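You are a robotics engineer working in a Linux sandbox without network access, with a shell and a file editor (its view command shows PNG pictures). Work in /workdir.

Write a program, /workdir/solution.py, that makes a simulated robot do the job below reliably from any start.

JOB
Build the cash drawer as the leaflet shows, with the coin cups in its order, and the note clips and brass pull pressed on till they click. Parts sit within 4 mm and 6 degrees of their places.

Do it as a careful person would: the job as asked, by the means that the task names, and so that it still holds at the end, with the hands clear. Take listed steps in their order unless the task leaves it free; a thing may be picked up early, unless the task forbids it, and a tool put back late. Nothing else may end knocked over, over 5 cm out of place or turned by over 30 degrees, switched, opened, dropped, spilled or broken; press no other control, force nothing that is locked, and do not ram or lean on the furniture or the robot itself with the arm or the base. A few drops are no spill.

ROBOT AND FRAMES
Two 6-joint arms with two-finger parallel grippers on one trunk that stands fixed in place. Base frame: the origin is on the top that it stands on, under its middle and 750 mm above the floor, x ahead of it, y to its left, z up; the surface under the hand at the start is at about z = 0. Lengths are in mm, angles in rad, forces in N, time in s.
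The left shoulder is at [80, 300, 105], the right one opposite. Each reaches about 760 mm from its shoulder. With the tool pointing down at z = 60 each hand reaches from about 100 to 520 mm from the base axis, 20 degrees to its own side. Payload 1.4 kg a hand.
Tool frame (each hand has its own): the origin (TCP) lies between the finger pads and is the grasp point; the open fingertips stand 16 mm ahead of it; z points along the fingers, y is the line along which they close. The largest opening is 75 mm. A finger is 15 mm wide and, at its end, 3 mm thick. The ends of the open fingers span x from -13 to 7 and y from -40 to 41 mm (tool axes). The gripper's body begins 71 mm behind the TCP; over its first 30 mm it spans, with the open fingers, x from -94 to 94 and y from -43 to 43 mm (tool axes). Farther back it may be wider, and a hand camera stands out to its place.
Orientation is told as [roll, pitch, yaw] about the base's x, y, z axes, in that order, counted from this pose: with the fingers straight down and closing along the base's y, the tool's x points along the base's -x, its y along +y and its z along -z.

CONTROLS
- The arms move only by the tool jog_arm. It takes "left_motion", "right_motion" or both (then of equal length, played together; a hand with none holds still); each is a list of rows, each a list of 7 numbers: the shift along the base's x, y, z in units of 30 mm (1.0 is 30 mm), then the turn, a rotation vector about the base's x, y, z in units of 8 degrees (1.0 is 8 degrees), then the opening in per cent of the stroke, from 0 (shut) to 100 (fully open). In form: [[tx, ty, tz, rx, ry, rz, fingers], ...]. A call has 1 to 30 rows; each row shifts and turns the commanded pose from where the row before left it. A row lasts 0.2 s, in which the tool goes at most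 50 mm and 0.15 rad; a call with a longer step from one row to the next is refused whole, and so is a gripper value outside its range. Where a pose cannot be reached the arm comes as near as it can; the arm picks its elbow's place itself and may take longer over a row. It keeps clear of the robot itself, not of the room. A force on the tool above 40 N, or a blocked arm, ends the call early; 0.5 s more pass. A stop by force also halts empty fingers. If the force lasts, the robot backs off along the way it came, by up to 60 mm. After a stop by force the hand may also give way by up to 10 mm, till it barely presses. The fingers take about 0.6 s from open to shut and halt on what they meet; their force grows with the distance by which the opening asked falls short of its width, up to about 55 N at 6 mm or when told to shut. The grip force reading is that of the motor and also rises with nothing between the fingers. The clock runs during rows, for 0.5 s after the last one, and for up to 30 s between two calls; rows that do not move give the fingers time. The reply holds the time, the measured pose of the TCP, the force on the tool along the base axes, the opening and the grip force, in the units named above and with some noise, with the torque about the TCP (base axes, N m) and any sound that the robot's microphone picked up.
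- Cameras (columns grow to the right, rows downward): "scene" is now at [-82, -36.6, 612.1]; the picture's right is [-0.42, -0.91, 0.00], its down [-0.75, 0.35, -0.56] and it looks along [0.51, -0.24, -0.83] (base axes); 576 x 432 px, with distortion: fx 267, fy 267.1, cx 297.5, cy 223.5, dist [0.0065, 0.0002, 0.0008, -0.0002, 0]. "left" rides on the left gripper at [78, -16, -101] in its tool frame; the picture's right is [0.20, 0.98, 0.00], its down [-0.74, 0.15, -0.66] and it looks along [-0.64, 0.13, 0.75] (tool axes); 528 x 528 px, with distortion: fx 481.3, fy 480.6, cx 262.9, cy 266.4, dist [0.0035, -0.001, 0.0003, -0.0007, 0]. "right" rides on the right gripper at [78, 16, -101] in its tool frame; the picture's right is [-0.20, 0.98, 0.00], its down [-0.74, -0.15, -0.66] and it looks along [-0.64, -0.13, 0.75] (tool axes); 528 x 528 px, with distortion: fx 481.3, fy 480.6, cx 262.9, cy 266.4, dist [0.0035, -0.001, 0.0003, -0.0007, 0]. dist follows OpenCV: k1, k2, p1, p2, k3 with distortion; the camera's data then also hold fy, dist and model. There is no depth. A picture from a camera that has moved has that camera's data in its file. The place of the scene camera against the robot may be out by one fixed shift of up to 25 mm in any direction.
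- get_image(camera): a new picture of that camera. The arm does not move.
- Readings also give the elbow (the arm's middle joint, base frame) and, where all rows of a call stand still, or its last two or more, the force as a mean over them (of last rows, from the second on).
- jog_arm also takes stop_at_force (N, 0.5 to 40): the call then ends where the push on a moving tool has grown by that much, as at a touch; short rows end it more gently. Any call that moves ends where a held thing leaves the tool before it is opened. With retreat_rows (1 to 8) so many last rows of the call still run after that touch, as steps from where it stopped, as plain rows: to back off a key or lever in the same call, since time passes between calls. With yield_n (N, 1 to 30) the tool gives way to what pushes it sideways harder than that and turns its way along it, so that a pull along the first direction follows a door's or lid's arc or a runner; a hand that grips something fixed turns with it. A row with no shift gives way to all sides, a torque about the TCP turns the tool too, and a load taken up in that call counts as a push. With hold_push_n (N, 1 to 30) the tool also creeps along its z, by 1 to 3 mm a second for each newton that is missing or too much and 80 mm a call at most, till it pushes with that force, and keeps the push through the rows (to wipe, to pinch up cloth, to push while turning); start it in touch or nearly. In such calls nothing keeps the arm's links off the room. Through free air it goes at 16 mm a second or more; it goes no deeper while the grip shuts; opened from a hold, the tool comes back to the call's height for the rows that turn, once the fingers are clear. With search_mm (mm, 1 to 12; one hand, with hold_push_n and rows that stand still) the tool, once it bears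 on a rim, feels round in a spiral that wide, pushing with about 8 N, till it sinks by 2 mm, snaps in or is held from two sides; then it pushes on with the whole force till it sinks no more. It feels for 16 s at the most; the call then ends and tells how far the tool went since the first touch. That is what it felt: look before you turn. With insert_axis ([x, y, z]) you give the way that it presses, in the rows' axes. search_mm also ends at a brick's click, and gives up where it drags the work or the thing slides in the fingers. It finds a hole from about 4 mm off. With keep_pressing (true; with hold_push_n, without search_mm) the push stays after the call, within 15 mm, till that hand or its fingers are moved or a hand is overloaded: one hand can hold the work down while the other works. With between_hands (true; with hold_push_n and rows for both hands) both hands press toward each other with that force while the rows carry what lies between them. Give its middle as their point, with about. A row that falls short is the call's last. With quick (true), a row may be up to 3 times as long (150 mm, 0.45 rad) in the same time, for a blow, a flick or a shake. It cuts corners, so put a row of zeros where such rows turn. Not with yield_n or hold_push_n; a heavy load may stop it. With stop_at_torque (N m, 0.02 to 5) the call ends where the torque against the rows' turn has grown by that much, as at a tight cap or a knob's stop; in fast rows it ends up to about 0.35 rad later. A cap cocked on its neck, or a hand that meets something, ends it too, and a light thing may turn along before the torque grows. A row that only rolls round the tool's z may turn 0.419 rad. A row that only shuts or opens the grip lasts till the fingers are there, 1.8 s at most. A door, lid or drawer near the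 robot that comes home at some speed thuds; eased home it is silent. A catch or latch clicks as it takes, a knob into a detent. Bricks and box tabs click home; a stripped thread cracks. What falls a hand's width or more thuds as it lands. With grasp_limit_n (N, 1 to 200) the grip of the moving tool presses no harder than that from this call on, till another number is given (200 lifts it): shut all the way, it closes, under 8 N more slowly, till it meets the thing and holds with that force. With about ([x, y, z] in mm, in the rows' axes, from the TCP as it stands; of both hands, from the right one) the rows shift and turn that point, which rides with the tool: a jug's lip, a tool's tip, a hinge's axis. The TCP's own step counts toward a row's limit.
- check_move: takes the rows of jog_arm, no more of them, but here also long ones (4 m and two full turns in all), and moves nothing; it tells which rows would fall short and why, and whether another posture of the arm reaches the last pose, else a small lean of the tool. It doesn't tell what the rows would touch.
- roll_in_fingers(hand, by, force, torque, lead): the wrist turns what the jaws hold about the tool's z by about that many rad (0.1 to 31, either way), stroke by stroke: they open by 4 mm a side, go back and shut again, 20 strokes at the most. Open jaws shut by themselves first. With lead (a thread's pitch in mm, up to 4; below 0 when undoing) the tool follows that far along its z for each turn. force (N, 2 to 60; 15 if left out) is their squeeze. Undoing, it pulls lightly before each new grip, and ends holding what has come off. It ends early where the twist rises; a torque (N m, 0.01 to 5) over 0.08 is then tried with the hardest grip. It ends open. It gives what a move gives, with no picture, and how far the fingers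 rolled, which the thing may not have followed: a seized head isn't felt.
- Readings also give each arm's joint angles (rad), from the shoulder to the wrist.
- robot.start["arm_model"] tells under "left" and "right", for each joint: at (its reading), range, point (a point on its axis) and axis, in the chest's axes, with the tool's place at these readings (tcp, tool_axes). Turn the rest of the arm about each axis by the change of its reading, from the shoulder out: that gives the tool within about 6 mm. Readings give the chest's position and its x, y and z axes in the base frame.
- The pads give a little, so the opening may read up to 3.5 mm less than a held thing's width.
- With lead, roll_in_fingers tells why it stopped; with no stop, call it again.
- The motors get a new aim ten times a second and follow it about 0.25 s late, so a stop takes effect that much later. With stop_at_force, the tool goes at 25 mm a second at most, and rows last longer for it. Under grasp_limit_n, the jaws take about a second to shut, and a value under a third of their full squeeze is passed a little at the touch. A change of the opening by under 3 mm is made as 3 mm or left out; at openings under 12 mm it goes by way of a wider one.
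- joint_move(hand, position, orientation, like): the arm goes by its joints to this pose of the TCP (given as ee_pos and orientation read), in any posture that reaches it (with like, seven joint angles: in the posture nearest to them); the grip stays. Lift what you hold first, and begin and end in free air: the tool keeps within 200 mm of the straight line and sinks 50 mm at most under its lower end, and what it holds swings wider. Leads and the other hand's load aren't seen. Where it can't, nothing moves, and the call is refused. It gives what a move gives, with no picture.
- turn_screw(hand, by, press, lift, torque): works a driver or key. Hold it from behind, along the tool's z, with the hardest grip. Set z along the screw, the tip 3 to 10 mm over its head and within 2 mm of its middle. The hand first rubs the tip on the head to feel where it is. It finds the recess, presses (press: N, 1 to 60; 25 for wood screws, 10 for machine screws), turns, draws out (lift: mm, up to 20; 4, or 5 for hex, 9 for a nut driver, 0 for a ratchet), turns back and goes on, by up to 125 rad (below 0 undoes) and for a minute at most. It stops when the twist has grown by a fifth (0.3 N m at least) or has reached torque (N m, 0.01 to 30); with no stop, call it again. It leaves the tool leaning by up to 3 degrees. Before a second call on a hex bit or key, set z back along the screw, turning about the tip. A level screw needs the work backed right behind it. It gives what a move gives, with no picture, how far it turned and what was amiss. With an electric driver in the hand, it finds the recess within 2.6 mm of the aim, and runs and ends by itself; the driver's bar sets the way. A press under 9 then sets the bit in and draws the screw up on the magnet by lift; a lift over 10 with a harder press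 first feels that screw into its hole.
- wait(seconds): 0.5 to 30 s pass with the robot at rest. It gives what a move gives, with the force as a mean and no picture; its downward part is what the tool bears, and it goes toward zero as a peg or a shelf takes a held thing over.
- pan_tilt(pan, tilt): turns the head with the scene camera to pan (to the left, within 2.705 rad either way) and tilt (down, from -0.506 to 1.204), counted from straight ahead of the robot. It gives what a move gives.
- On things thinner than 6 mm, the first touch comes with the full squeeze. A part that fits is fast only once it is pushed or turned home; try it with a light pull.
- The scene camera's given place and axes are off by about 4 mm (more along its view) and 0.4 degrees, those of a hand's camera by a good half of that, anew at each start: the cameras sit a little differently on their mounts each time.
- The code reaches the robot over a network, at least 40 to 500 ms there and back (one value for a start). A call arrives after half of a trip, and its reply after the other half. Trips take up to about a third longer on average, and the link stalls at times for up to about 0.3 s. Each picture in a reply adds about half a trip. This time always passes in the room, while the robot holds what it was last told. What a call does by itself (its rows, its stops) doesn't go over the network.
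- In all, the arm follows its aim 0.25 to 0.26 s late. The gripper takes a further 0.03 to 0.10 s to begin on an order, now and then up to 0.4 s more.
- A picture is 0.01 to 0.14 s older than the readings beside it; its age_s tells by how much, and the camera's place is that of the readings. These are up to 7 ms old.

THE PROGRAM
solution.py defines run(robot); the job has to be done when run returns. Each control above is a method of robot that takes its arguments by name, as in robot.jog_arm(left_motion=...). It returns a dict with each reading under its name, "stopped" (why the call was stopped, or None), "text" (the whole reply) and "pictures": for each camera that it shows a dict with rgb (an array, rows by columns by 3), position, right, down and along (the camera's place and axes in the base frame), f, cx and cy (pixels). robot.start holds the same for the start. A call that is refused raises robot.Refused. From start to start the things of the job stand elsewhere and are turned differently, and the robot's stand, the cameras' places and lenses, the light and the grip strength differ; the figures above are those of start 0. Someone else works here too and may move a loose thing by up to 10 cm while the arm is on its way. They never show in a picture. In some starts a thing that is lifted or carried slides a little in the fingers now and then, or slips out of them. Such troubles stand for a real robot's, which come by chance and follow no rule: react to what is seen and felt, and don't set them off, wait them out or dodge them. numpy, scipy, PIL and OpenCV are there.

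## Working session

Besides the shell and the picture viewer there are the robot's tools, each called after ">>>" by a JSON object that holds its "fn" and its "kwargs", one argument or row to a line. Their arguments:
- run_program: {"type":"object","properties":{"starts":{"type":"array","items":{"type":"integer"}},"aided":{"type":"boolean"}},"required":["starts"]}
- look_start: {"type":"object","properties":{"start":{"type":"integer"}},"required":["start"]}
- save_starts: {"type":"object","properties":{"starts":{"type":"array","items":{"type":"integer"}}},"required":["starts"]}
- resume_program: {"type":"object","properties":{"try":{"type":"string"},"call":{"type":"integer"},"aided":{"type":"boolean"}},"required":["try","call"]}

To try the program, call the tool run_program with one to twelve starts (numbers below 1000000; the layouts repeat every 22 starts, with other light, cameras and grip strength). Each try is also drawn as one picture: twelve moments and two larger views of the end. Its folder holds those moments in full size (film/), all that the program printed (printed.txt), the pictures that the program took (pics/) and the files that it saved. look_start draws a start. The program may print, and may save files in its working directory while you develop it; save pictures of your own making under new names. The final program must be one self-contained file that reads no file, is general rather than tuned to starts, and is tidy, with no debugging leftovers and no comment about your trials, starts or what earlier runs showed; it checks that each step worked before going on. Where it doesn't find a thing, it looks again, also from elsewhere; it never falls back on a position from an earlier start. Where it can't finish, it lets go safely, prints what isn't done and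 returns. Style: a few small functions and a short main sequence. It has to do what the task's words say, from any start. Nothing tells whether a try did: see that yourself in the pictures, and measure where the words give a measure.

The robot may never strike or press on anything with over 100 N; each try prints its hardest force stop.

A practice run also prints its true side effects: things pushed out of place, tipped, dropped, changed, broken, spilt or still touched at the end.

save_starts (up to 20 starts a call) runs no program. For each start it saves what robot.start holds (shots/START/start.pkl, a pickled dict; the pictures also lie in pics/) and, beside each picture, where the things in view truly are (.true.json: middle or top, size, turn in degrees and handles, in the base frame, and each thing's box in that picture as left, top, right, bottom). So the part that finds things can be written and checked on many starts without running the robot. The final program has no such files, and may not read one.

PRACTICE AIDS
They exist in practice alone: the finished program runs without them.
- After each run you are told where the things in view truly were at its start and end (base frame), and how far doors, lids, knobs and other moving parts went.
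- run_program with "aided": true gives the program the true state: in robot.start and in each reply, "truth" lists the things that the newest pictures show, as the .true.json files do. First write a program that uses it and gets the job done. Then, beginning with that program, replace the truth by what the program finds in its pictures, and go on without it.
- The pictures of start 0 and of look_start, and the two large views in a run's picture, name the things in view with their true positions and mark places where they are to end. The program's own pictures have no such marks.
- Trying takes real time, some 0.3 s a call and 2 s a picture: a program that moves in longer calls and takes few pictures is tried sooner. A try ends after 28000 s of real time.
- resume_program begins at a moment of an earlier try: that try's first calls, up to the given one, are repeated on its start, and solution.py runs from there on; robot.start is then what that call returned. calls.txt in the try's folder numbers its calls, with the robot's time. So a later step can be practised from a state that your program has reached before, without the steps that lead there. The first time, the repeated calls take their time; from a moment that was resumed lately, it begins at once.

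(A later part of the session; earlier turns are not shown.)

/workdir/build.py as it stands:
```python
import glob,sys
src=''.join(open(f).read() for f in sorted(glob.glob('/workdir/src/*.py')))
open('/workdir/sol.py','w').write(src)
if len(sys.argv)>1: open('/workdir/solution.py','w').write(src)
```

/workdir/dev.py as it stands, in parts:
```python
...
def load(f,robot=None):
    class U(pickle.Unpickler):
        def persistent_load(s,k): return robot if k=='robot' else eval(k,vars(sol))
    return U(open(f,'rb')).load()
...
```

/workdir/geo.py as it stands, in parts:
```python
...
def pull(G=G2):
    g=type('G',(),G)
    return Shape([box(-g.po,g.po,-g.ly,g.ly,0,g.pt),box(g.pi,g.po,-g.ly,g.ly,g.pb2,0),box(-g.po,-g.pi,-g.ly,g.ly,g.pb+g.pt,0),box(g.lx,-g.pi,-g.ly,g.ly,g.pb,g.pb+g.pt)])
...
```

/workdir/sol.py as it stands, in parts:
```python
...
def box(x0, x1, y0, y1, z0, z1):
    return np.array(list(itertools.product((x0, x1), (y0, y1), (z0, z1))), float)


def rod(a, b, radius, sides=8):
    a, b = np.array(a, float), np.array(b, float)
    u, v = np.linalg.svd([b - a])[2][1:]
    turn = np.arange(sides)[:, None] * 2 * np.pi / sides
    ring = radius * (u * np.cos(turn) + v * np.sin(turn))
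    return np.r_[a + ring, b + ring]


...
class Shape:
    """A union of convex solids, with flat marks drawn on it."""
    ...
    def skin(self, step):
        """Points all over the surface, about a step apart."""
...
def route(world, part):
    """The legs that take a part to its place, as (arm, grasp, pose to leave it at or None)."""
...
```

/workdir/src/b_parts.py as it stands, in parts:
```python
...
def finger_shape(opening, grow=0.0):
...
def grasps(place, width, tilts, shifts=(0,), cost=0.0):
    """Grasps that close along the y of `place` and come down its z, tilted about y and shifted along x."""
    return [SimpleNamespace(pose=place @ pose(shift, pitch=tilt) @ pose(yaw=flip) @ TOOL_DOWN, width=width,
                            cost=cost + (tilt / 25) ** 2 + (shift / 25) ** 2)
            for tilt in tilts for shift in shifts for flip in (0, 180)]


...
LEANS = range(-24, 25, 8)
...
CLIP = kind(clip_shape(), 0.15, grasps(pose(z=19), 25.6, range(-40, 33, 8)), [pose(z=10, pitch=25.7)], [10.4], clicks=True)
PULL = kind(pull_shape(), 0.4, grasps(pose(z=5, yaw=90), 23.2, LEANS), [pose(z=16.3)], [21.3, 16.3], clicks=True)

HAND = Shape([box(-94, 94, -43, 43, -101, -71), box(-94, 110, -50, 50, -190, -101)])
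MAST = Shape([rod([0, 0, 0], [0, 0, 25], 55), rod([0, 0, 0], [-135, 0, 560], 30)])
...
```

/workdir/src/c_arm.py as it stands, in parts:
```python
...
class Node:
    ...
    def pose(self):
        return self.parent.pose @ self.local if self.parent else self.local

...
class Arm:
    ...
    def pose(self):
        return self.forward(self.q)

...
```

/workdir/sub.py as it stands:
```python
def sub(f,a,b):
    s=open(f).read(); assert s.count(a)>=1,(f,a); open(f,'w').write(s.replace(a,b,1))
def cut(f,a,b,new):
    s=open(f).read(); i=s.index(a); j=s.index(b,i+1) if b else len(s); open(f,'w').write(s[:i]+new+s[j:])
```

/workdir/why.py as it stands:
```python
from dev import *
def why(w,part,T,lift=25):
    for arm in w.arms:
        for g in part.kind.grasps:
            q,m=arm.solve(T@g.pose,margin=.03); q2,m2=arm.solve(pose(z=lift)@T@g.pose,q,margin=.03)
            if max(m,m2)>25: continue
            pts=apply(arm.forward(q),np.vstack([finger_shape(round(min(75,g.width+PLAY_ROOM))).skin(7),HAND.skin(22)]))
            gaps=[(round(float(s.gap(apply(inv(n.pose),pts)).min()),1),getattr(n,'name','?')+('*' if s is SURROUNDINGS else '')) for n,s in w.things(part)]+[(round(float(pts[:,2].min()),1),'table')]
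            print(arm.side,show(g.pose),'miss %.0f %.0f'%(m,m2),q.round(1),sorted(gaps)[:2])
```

View /workdir/tmp/a.png

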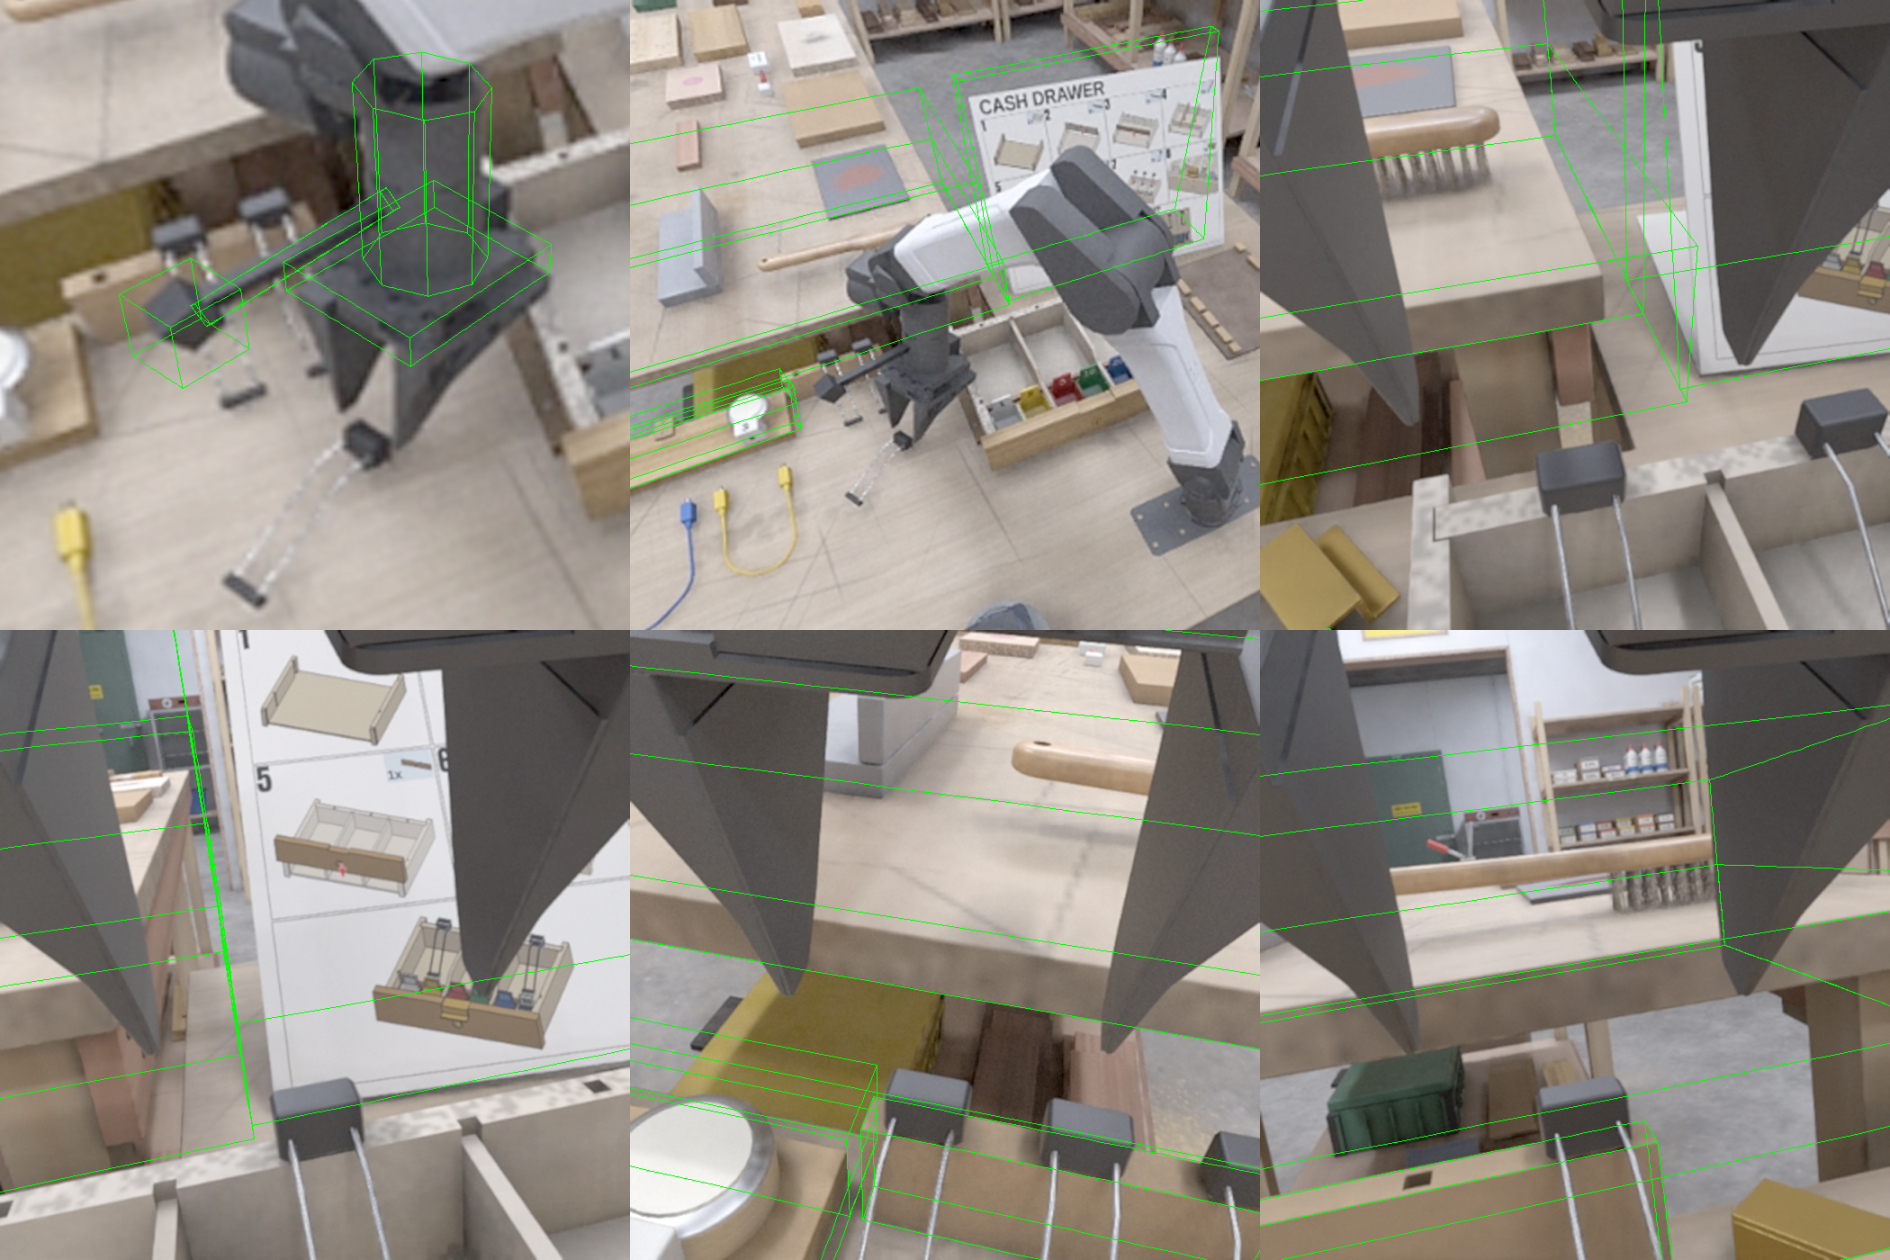

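```bash
cd /workdir; python - <<'E'
from sub import *
sub('src/b_parts.py',"HAND = Shape([box(-94, 94, -43, 43, -101, -71), box(-94, 110, -50, 50, -190, -101)])",
"""HAND = Shape([box(-95, 12, -44, 44, -101, -71), rod([-44, 0, -101], [-44, 0, -190], 40), box(68, 104, -34, 34, -128, -92),
              box(-10, 68, -24, 24, -145, -105)])""")
sub('src/b_parts.py',"grasps(pose(z=5, yaw=90), 23.2, LEANS),","grasps(pose(z=5, yaw=90), 23.2, range(-40, 41, 8)) + grasps(pose(-5, z=4), 50, LEANS, cost=2),")
sub('src/e_world.py',"HAND.skin(22)","HAND.skin(16)")
sub('why.py',"HAND.skin(22)","HAND.skin(16)")
E
python build.py; python - <<'E'
from why import *
w,arm,pic=load('runs/017_start0/v0411.pkl')
print(len(HAND.skin(16)),len(finger_shape(40).skin(7)))
import re,io,contextlib
why(w,w.pull,w.pull.pose); t=time.time(); route(w,w.pull); print(time.time()-t)
E
```

```text
308 1028
left (0.0 0.0 5.0 | -180.00 24.00 -90.00) miss 17 24 [ 0.6  1.   0.7  1.5  1.2 -1.9] [(-32.7, 'jig*'), (-4.8, 'clip holder')]
left (0.0 0.0 5.0 | -180.00 16.00 -90.00) miss 9 16 [ 0.7  1.1  0.6  1.5  1.3 -1.8] [(-15.6, 'jig*'), (-2.4, 'clip holder')]
left (0.0 0.0 5.0 | 180.00 8.00 -90.00) miss 3 10 [ 0.7  1.1  0.6  1.5  1.4 -1.8] [(-0.3, 'clip holder'), (1.9, 'jig*')]
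left (0.0 0.0 5.0 | -180.00 -8.00 90.00) miss 15 24 [0.5 1.2 0.5 1.5 1.4 1.2] [(-30.9, 'jig*'), (-6.2, 'clip holder')]
left (0.0 0.0 5.0 | 180.00 0.00 -90.00) miss 0 4 [ 0.8  1.   0.7  1.4  1.6 -1.7] [(-1.6, 'case'), (-0.5, 'clip holder')]
left (0.0 0.0 5.0 | 180.00 0.00 90.00) miss 8 17 [0.6 1.1 0.5 1.5 1.6 1.2] [(-23.2, 'jig*'), (-3.0, 'note clip')]
left (0.0 0.0 5.0 | 180.00 -8.00 -90.00) miss 0 0 [ 0.8  1.   0.8  1.4  1.7 -1.7] [(-3.3, 'case'), (-3.3, 'clip holder')]
left (0.0 0.0 5.0 | 180.00 8.00 90.00) miss 3 11 [0.6 1.1 0.5 1.5 1.7 1.3] [(-14.1, 'jig*'), (-4.3, 'note clip')]
left (0.0 0.0 5.0 | -180.00 -16.00 -90.00) miss 0 0 [ 0.8  1.   0.9  1.3  1.8 -1.7] [(-5.1, 'clip holder'), (-3.5, 'case')]
left (0.0 0.0 5.0 | 180.00 16.00 90.00) miss 0 7 [0.7 1.1 0.6 1.4 1.8 1.3] [(-4.4, 'jig*'), (2.4, 'note clip')]
left (0.0 0.0 5.0 | -180.00 -24.00 -90.00) miss 0 0 [ 0.9  1.   0.9  1.2  2.  -1.6] [(-6.3, 'clip holder'), (-3.1, 'case')]
left (0.0 0.0 5.0 | 180.00 24.00 90.00) miss 0 0 [0.7 1.  0.7 1.3 2.  1.3] [(2.7, 'case'), (3.0, 'clip holder')]
left (0.0 0.0 5.0 | -180.00 -32.00 -90.00) miss 0 0 [ 0.9  1.   1.   1.2  2.1 -1.6] [(-7.3, 'clip holder'), (-3.4, 'case')]
left (0.0 0.0 5.0 | 180.00 32.00 90.00) miss 0 0 [0.8 1.  0.8 1.3 2.1 1.4] [(-3.3, 'case'), (1.9, 'clip holder')]
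left (0.0 0.0 5.0 | -180.00 -40.00 -90.00) miss 0 0 [ 0.9  1.   1.   1.2  2.3 -1.5] [(-6.9, 'clip holder'), (-4.7, 'jig')]
left (0.0 0.0 5.0 | 180.00 40.00 90.00) miss 0 0 [0.8 0.9 0.9 1.2 2.2 1.4] [(-2.6, 'case'), (1.0, 'clip holder')]
left (-5.0 0.0 4.0 | 180.00 8.00 -0.00) miss 10 15 [ 0.7  1.1  0.5  1.4  1.5 -0.2] [(-13.9, 'jig*'), (-3.1, 'clip holder')]
left (-5.0 0.0 4.0 | 180.00 16.00 0.00) miss 0 0 [ 0.7  1.   0.8  1.1  1.5 -0.2] [(-9.5, 'jig*'), (-1.9, 'case')]
left (-5.0 0.0 4.0 | 180.00 24.00 0.00) miss 0 0 [ 0.7  0.8  1.2  0.8  1.4 -0.2] [(-3.9, 'jig*'), (-0.9, 'clip holder')]
right (0.0 0.0 5.0 | 180.00 0.00 90.00) miss 4 10 [ 0.7  1.1  0.5  1.4  1.6 -0. ] [(-22.4, 'jig*'), (-2.5, 'note clip')]
right (0.0 0.0 5.0 | 180.00 8.00 90.00) miss 0 0 [ 0.7  0.9  0.9  1.1  1.6 -0. ] [(-14.1, 'jig*'), (-2.7, 'note clip')]
right (0.0 0.0 5.0 | 180.00 16.00 90.00) miss 0 0 [ 0.7  0.7  1.2  0.8  1.6 -0. ] [(-4.4, 'jig*'), (2.4, 'note clip')]
right (0.0 0.0 5.0 | 180.00 24.00 90.00) miss 0 0 [ 0.7  0.6  1.5  0.6  1.6 -0. ] [(2.7, 'case'), (3.0, 'clip holder')]
right (0.0 0.0 5.0 | 180.00 32.00 90.00) miss 0 0 [ 0.7  0.5  1.7  0.3  1.6 -0. ] [(-3.3, 'case'), (1.9, 'clip holder')]
right (0.0 0.0 5.0 | 180.00 40.00 90.00) miss 0 0 [ 0.7  0.4  1.9  0.1  1.6 -0. ] [(-2.6, 'case'), (1.0, 'clip holder')]
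right (-5.0 0.0 4.0 | 180.00 24.00 180.00) miss 0 0 [ 0.6  0.9  1.   1.2  1.2 -1.7] [(-33.3, 'jig*'), (-4.2, 'clip holder')]
right (-5.0 0.0 4.0 | 180.00 -24.00 -0.00) miss 0 0 [0.4 1.  0.9 1.3 1.2 1.3] [(-47.4, 'jig*'), (-3.0, 'back board')]
right (-5.0 0.0 4.0 | 180.00 16.00 180.00) miss 0 0 [ 0.6  0.8  1.   1.2  1.3 -1.6] [(-15.2, 'jig*'), (-5.4, 'clip holder')]
right (-5.0 0.0 4.0 | 180.00 -16.00 -0.00) miss 0 0 [0.5 0.9 1.  1.2 1.3 1.3] [(-43.1, 'jig*'), (-3.4, 'back board')]
right (-5.0 0.0 4.0 | 180.00 8.00 180.00) miss 0 0 [ 0.7  0.8  1.   1.2  1.5 -1.6] [(-5.7, 'clip holder'), (-5.7, 'note clip')]
right (-5.0 0.0 4.0 | 180.00 -8.00 -0.00) miss 0 0 [0.5 0.9 1.  1.2 1.5 1.4] [(-37.7, 'jig*'), (-3.1, 'case')]
right (-5.0 0.0 4.0 | 180.00 0.00 180.00) miss 0 0 [ 0.7  0.9  1.   1.2  1.6 -1.5] [(-6.7, 'clip holder'), (-5.8, 'note clip')]
right (-5.0 0.0 4.0 | 180.00 0.00 -0.00) miss 0 0 [0.6 0.9 1.  1.2 1.6 1.4] [(-26.7, 'jig*'), (-3.4, 'case')]
right (-5.0 0.0 4.0 | 180.00 -8.00 180.00) miss 0 0 [ 0.8  0.9  1.   1.2  1.7 -1.5] [(-7.0, 'clip holder'), (-4.9, 'note clip')]
right (-5.0 0.0 4.0 | 180.00 8.00 -0.00) miss 0 0 [0.6 0.8 1.  1.2 1.7 1.5] [(-18.0, 'jig*'), (-2.9, 'case')]
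right (-5.0 0.0 4.0 | 180.00 -16.00 180.00) miss 0 0 [ 0.8  0.9  1.   1.2  1.9 -1.4] [(-7.3, 'clip holder'), (-4.8, 'note clip')]
right (-5.0 0.0 4.0 | 180.00 16.00 0.00) miss 0 0 [0.7 0.8 1.  1.2 1.9 1.5] [(-9.5, 'jig*'), (-1.9, 'case')]
right (-5.0 0.0 4.0 | 180.00 -24.00 180.00) miss 0 0 [ 0.9  1.   0.9  1.3  2.  -1.4] [(-7.9, 'clip holder'), (-4.5, 'note clip')]
right (-5.0 0.0 4.0 | 180.00 24.00 0.00) miss 0 0 [0.7 0.9 1.  1.2 2.  1.6] [(-3.9, 'jig*'), (-0.9, 'clip holder')]
route brass pull [('right', '(0.0 0.0 5.0 | 180.00 24.00 90.00)', '(130.0 40.0 16.3 | 0.00 0.00 180.00)'), ('right', '(0.0 0.0 5.0 | 180.00 0.00 90.00)', None)]
1.6938271522521973
```

```bash
cd /workdir && ls && ls runs && wc -l src/*.py && cat src/a_geometry.py src/b_parts.py
```

```text
__pycache__
ba.py
bfit.py
build.py
dev.py
ex.py
fake.py
from.txt
geo.py
kin.py
lag.py
lg.sh
mfit.py
mont.py
old
ortho.py
ov.py
pics
runs
rv.py
shots
sol.py
solution.py
src
start0
sub.py
t1.py
t2.py
t3.py
t4.py
tmp
vis.py
why.py
x1.py
x2.py
x3.py
x4.py
x5.py
x6.py
x7.py
002_start1
003_start3
004_start3
005_start3
006_start1
007_start0
007_start3
008_start3
009_start3
010_start3
011_start3
012_start3
013_start3
014_start0
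014_start3
015_start0
016_start0
017_start0
018_start0
019_start0
020_start0
021_start0
022_start0
  128 src/a_geometry.py
  107 src/b_parts.py
  282 src/c_arm.py
  247 src/d_vision.py
  172 src/e_world.py
  226 src/g_steps.py
 1162 total
"""Builds the cash drawer of the leaflet with two arms.

Every thing is a solid model whose edges are matched to the camera pictures. One Kalman filter
holds the places of all things, the cameras and the errors of the arms. Lengths are in mm.
"""
import itertools
from functools import lru_cache
from types import SimpleNamespace

import cv2
import numpy as np
from scipy.spatial import ConvexHull, cKDTree
from scipy.spatial.transform import Rotation


class Trouble(Exception):
    """A step did not work."""


# ---------------------------------------------------------------- poses and solids

def pose(x=0, y=0, z=0, roll=0, pitch=0, yaw=0):
    """A 4x4 pose from a place and angles in degrees."""
    T = np.eye(4)
    T[:3, :3] = Rotation.from_euler('xyz', [roll, pitch, yaw], degrees=True).as_matrix()
    T[:3, 3] = x, y, z
    return T


def from_twist(twist):
    """Poses from shifts and rotation vectors."""
    twist = np.array(twist, float)
    T = np.broadcast_to(np.eye(4), twist.shape[:-1] + (4, 4)).copy()
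    T[..., :3, :3] = Rotation.from_rotvec(twist[..., 3:]).as_matrix()
    T[..., :3, 3] = twist[..., :3]
    return T


def to_twist(T):
    return np.r_[T[:3, 3], Rotation.from_matrix(T[:3, :3]).as_rotvec()]


def inv(T):
    return np.linalg.inv(T)


def apply(T, points):
    return np.asarray(points, float) @ np.swapaxes(T[..., :3, :3], -1, -2) + T[..., None, :3, 3]


def skew(v):
    return np.cross(np.eye(3), v)


def adjoint(T):
    R = T[:3, :3]
    return np.block([[R, skew(T[:3, 3]) @ R], [np.zeros((3, 3)), R]])


def norm(v):
    return np.linalg.norm(v, axis=-1)


def box(x0, x1, y0, y1, z0, z1):
    return np.array(list(itertools.product((x0, x1), (y0, y1), (z0, z1))), float)


def rod(a, b, radius, sides=8):
    a, b = np.array(a, float), np.array(b, float)
    u, v = np.linalg.svd([b - a])[2][1:]
    turn = np.arange(sides)[:, None] * 2 * np.pi / sides
    ring = radius * (u * np.cos(turn) + v * np.sin(turn))
    return np.r_[a + ring, b + ring]


def mirrored(*solids):
    return [np.array(solid) * [1, side, 1] for solid in solids for side in (1, -1)]


class Shape:
    """A union of convex solids, with flat marks drawn on it."""

    def __init__(self, solids, marks=()):
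        self.solids = [np.array(corners, float) for corners in solids]
        self.planes, edges = [], []
        for corners in self.solids:
            planes = ConvexHull(corners).equations
            planes = planes[np.unique(planes.round(3) + 0.0, axis=0, return_index=True)[1]]
            on = (np.abs(corners @ planes[:, :3].T + planes[:, 3]) < 0.02).astype(int)
            self.planes.append(planes)
            edges += list(corners[np.argwhere(np.triu(on @ on.T, 1) >= 2)])
        self.solid_edges = len(edges)
        for mark in marks:
            edges += list(np.stack([mark, np.roll(mark, 1, axis=0)], axis=1))
        self.edges = np.array(edges, float)
        self.corners = np.vstack(self.solids)
        self.middle = (self.corners.min(0) + self.corners.max(0)) / 2
        self.radius = norm(self.corners - self.middle).max()
        self.skins = {}

    def edge_pieces(self, step):
        """Middles and half-lengths of pieces of the edges, and the edge that each is on."""
        start, run = self.edges[:, 0], self.edges[:, 1] - self.edges[:, 0]
        count = np.maximum(1, np.round(norm(run) / step)).astype(int)
        edge = np.repeat(np.arange(len(count)), count)
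        share = (np.concatenate([np.arange(n) for n in count]) + 0.5) / count[edge]
        return start[edge] + run[edge] * share[:, None], (run / count[:, None])[edge] / 2, edge

    def gap(self, points, far=30.0):
        """Distance of points from the shape, negative inside it and at most `far`."""
        gaps = np.full(points.shape[:-1], far)
        near = (np.abs(points - self.middle) < np.ptp(self.corners, axis=0) / 2 + far).all(-1)
        if near.any():
            gaps[near] = np.min([(planes[:, :3] @ points[near].T + planes[:, 3:]).max(0) for planes in self.planes], 0)
        return np.minimum(gaps, far)

    def skin(self, step):
        """Points all over the surface, about a step apart."""
        if step not in self.skins:
            points = [self.corners]
            for corners in self.solids:
                for a, b, c in corners[ConvexHull(corners).simplices]:
                    n = int(max(norm([a - b, b - c, c - a])) / step * 1.5) + 1
                    i, j = np.nonzero(np.add.outer(np.arange(n + 1), np.arange(n + 1)) <= n)
                    points.append(a + np.outer(i / n, b - a) + np.outer(j / n, c - a))
            points = np.vstack(points)
            self.skins[step] = points[np.unique(np.floor(points / step), axis=0, return_index=True)[1]]
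        return self.skins[step]


# ---------------------------------------------------------------- the things of the job
# In each thing's own frame x points to the drawer's back, y to its left and z up.

def case_shape():
    def tail(z, x, neck, wide):
        return [[-103.5, 141 + s * neck, z] for s in (1, -1)] + [[x, 141 + s * wide, z] for s in (1, -1)]
    return Shape([box(-103.5, 111.5, -140, 140, 0, 8)] + mirrored(
        box(-103.5, 111.5, 140, 147, 0, 60), box(-103.5, -45.8, 135, 140, 8, 60),
        box(-39.2, 86.65, 135, 140, 8, 60), box(99.35, 111.5, 135, 140, 8, 60),
        tail(0, -111.5, 4, 6) + tail(56, -111.5, 4, 6), tail(56, -111.5, 4, 6) + tail(60, -108.4, 2.4, 4.4)))


def rack_shape():
    teeth = (-112, -94), (-86, -56), (-48, -18), (-10, 21), (35, 70), (90, 112.5)
    return Shape([box(-112, 112.5, -94, 94, 0, 6)] + mirrored(*(box(*tooth, 71, 85, 6, 16.8) for tooth in teeth)))


def back_shape():
    holes = [box(-3.15, 3.15, y - 3.15, y + 3.15, 26, 26)[[0, 2, 6, 4]] for y in (-92, 0, 92)]
    return Shape([box(-2.1, 6, -139, 139, -26, 26), box(-6, -2.1, -42.7, 42.7, -26, 26)]
                 + mirrored(box(-6, -2.1, 49.3, 139, -26, 26)), holes)


def rail_shape():
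    return Shape([box(-3, 3, -139, 139, -17, -0.5), box(-3, 3, -42.5, 42.5, -0.5, 17)]
                 + mirrored(box(-3, 3, 49.5, 139, -0.5, 17)))


def divider_shape():
    crest = [[x, y, z] for x, z in ((-28, 11), (96.5, 11), (96.5, 23), (-12, 23)) for y in (-3, 3)]
    return Shape([box(-96.5, -39.55, -3, 3, -23, -5.7), box(-32.45, 96.5, -3, 3, -23, -5.7),
                  box(-96.5, 96.5, -3, 3, -5.7, 11), crest])


def front_shape():
    sockets = [box(9, 9, y - 4.5, y + 4.5, -35, 19)[[0, 1, 3, 2]] for y in (-141, 141)]
    keyhole = rod([-9, 0, 0], [-10, 0, 0], 9, 12)[:12]
    return Shape([box(-9, 9, -158, 158, -35, 30)] + mirrored(box(-9, 9, 25.7, 158, 30, 35)), sockets + [keyhole])


def cup_shape():
    def ring(a, b, cut, z):
        half = np.array([[a, b - cut, z], [a - cut, b, z], [cut - a, b, z], [-a, b - cut, z]])
        return np.r_[half, half * [-1, -1, 1]]
    rings = [ring(28, 21, 3, 30), ring(26, 19, 2, 30), ring(26.7, 19, 3, 0), ring(24.7, 17, 2, 0)]
    walls = [np.vstack([r[[i - 1, i]] for r in rings]) for i in range(8)]
    return Shape(walls + [box(25, 28, -14.2, 14.2, 30, 54)])


def clip_shape():
    head = np.r_[box(-6.5, 6.5, -12, 12, 1.5, 17.1), box(-5.6, 5.6, -12.9, 12.9, 1.5, 17.1), box(-5.6, 5.6, -12, 12, 0.6, 18)]
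    peg = np.r_[box(-2.9, 2.9, -2.9, 2.9, -7.3, 0.6), box(-1.5, 1.5, -1.5, 1.5, -10.4, -10.4)[::2]]
    wire = [-6.5, 9.1, 8.2], [-21.1, 9.1, 7.3], [-81.7, 9.1, -46.1]
    return Shape([head, peg, rod([-81.7, -12.8, -46.1], [-81.7, 12.8, -46.1], 3.9, 12)]
                 + mirrored(rod(*wire[:2], 0.8, 4), rod(*wire[1:], 0.8, 4)))


def pull_shape():
    return Shape([box(-11.6, 11.6, -25, 25, 0, 2.2), box(9.2, 11.6, -25, 25, -16.3, 0),
                  box(-11.6, -9.2, -25, 25, -14.1, 0), box(-24, -9.2, -25, 25, -16.3, -14.1)])


@lru_cache(maxsize=None)
def finger_shape(opening, grow=0.0):
    def section(z, x0, x1, inner, outer):
        return [[x, opening / 2 + y, z] for x in (x0 - grow, x1 + grow) for y in (inner - grow / 4, outer + grow)]
    cuts = [section(15.5 + grow, -5, 5.6, 0, 2.6), section(-14.5, -26, 6, 0, 7.2),
            section(-36, -50, 6.2, 1.2, 16), section(-51, -95, 6.3, 2, 21.5), section(-70, -95, 6.3, 2, 24)]
    slider = box(-95, 10, -opening / 2 - 25, opening / 2 + 25, -80, -65)
    return Shape(mirrored(*(a + b for a, b in zip(cuts, cuts[1:]))) + [slider])


def grasps(place, width, tilts, shifts=(0,), cost=0.0):
    """Grasps that close along the y of `place` and come down its z, tilted about y and shifted along x."""
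    return [SimpleNamespace(pose=place @ pose(shift, pitch=tilt) @ pose(yaw=flip) @ TOOL_DOWN, width=width,
                            cost=cost + (tilt / 25) ** 2 + (shift / 25) ** 2)
            for tilt in tilts for shift in shifts for flip in (0, 180)]


def kind(shape, weight=0.0, holds=(), rests=(), stops=(0,), clicks=False):
    """`stops` are the heights over its place at which a part that is off its line meets the drawer."""
    return SimpleNamespace(shape=shape, weight=weight, grasps=holds, rests=rests, stops=stops, entry=stops[0], clicks=clicks)


TOOL_DOWN = pose(pitch=180)
LEANS = range(-24, 25, 8)
JIG = kind(Shape([box(112.8, 127.8, -69.5, 69.5, 0, 11.5), box(-119.5, -104.5, -69.5, 69.5, 0, 5.4)]
                 + mirrored(box(-68.3, 68.3, 148.1, 163.1, 0, 11.5))))
CASE = kind(case_shape())
RACK = kind(rack_shape())
HOLDER = kind(Shape([box(-7, 7, -70, 70, 0, 51), box(-58, -42, -134.5, -79.5, 0, 30)]))
BACK = kind(back_shape(), 1.1, grasps(pose(z=12, yaw=90), 12, LEANS, (-20, 0, 20)), [pose(z=26)], [52])
RAIL = kind(rail_shape(), 0.35, grasps(pose(z=6, yaw=90), 6, LEANS, (-20, 0, 20)), [pose(z=17)], [52])
DIVIDER = kind(divider_shape(), 0.3, grasps(pose(-16, z=10), 6, LEANS, (0, 8)), [pose(z=23)], [52, 16.5])
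FRONT = kind(front_shape(), 2.7, grasps(pose(z=16, yaw=90), 18, LEANS, (-15, 0, 15)), [pose(z=35)], [54])
CUP = kind(cup_shape(), 0.15, grasps(pose(26.5, z=52, yaw=90), 3, LEANS), [pose()], [68])
CLIP = kind(clip_shape(), 0.15, grasps(pose(z=19), 25.6, range(-40, 33, 8)), [pose(z=10, pitch=25.7)], [10.4], clicks=True)
PULL = kind(pull_shape(), 0.4, grasps(pose(z=5, yaw=90), 23.2, range(-40, 41, 8)) + grasps(pose(-5, z=4), 50, LEANS, cost=2), [pose(z=16.3)], [21.3, 16.3], clicks=True)

HAND = Shape([box(-95, 12, -44, 44, -101, -71), rod([-44, 0, -101], [-44, 0, -190], 40), box(68, 104, -34, 34, -128, -92),
              box(-10, 68, -24, 24, -145, -105)])
MAST = Shape([rod([0, 0, 0], [0, 0, 25], 55), rod([0, 0, 0], [-135, 0, 560], 30)])
SURROUNDINGS = Shape([box(180, 600, 20, 1200, 0, 95), box(260, 600, 20, 1200, 0, 190), box(120, 155, 390, 1200, 0, 44),
                      box(70, 155, 390, 1200, 0, 18),
                      np.r_[box(190, 300, -400, 20, 0, 0), box(280, 300, -400, 20, 320, 320)]])
```

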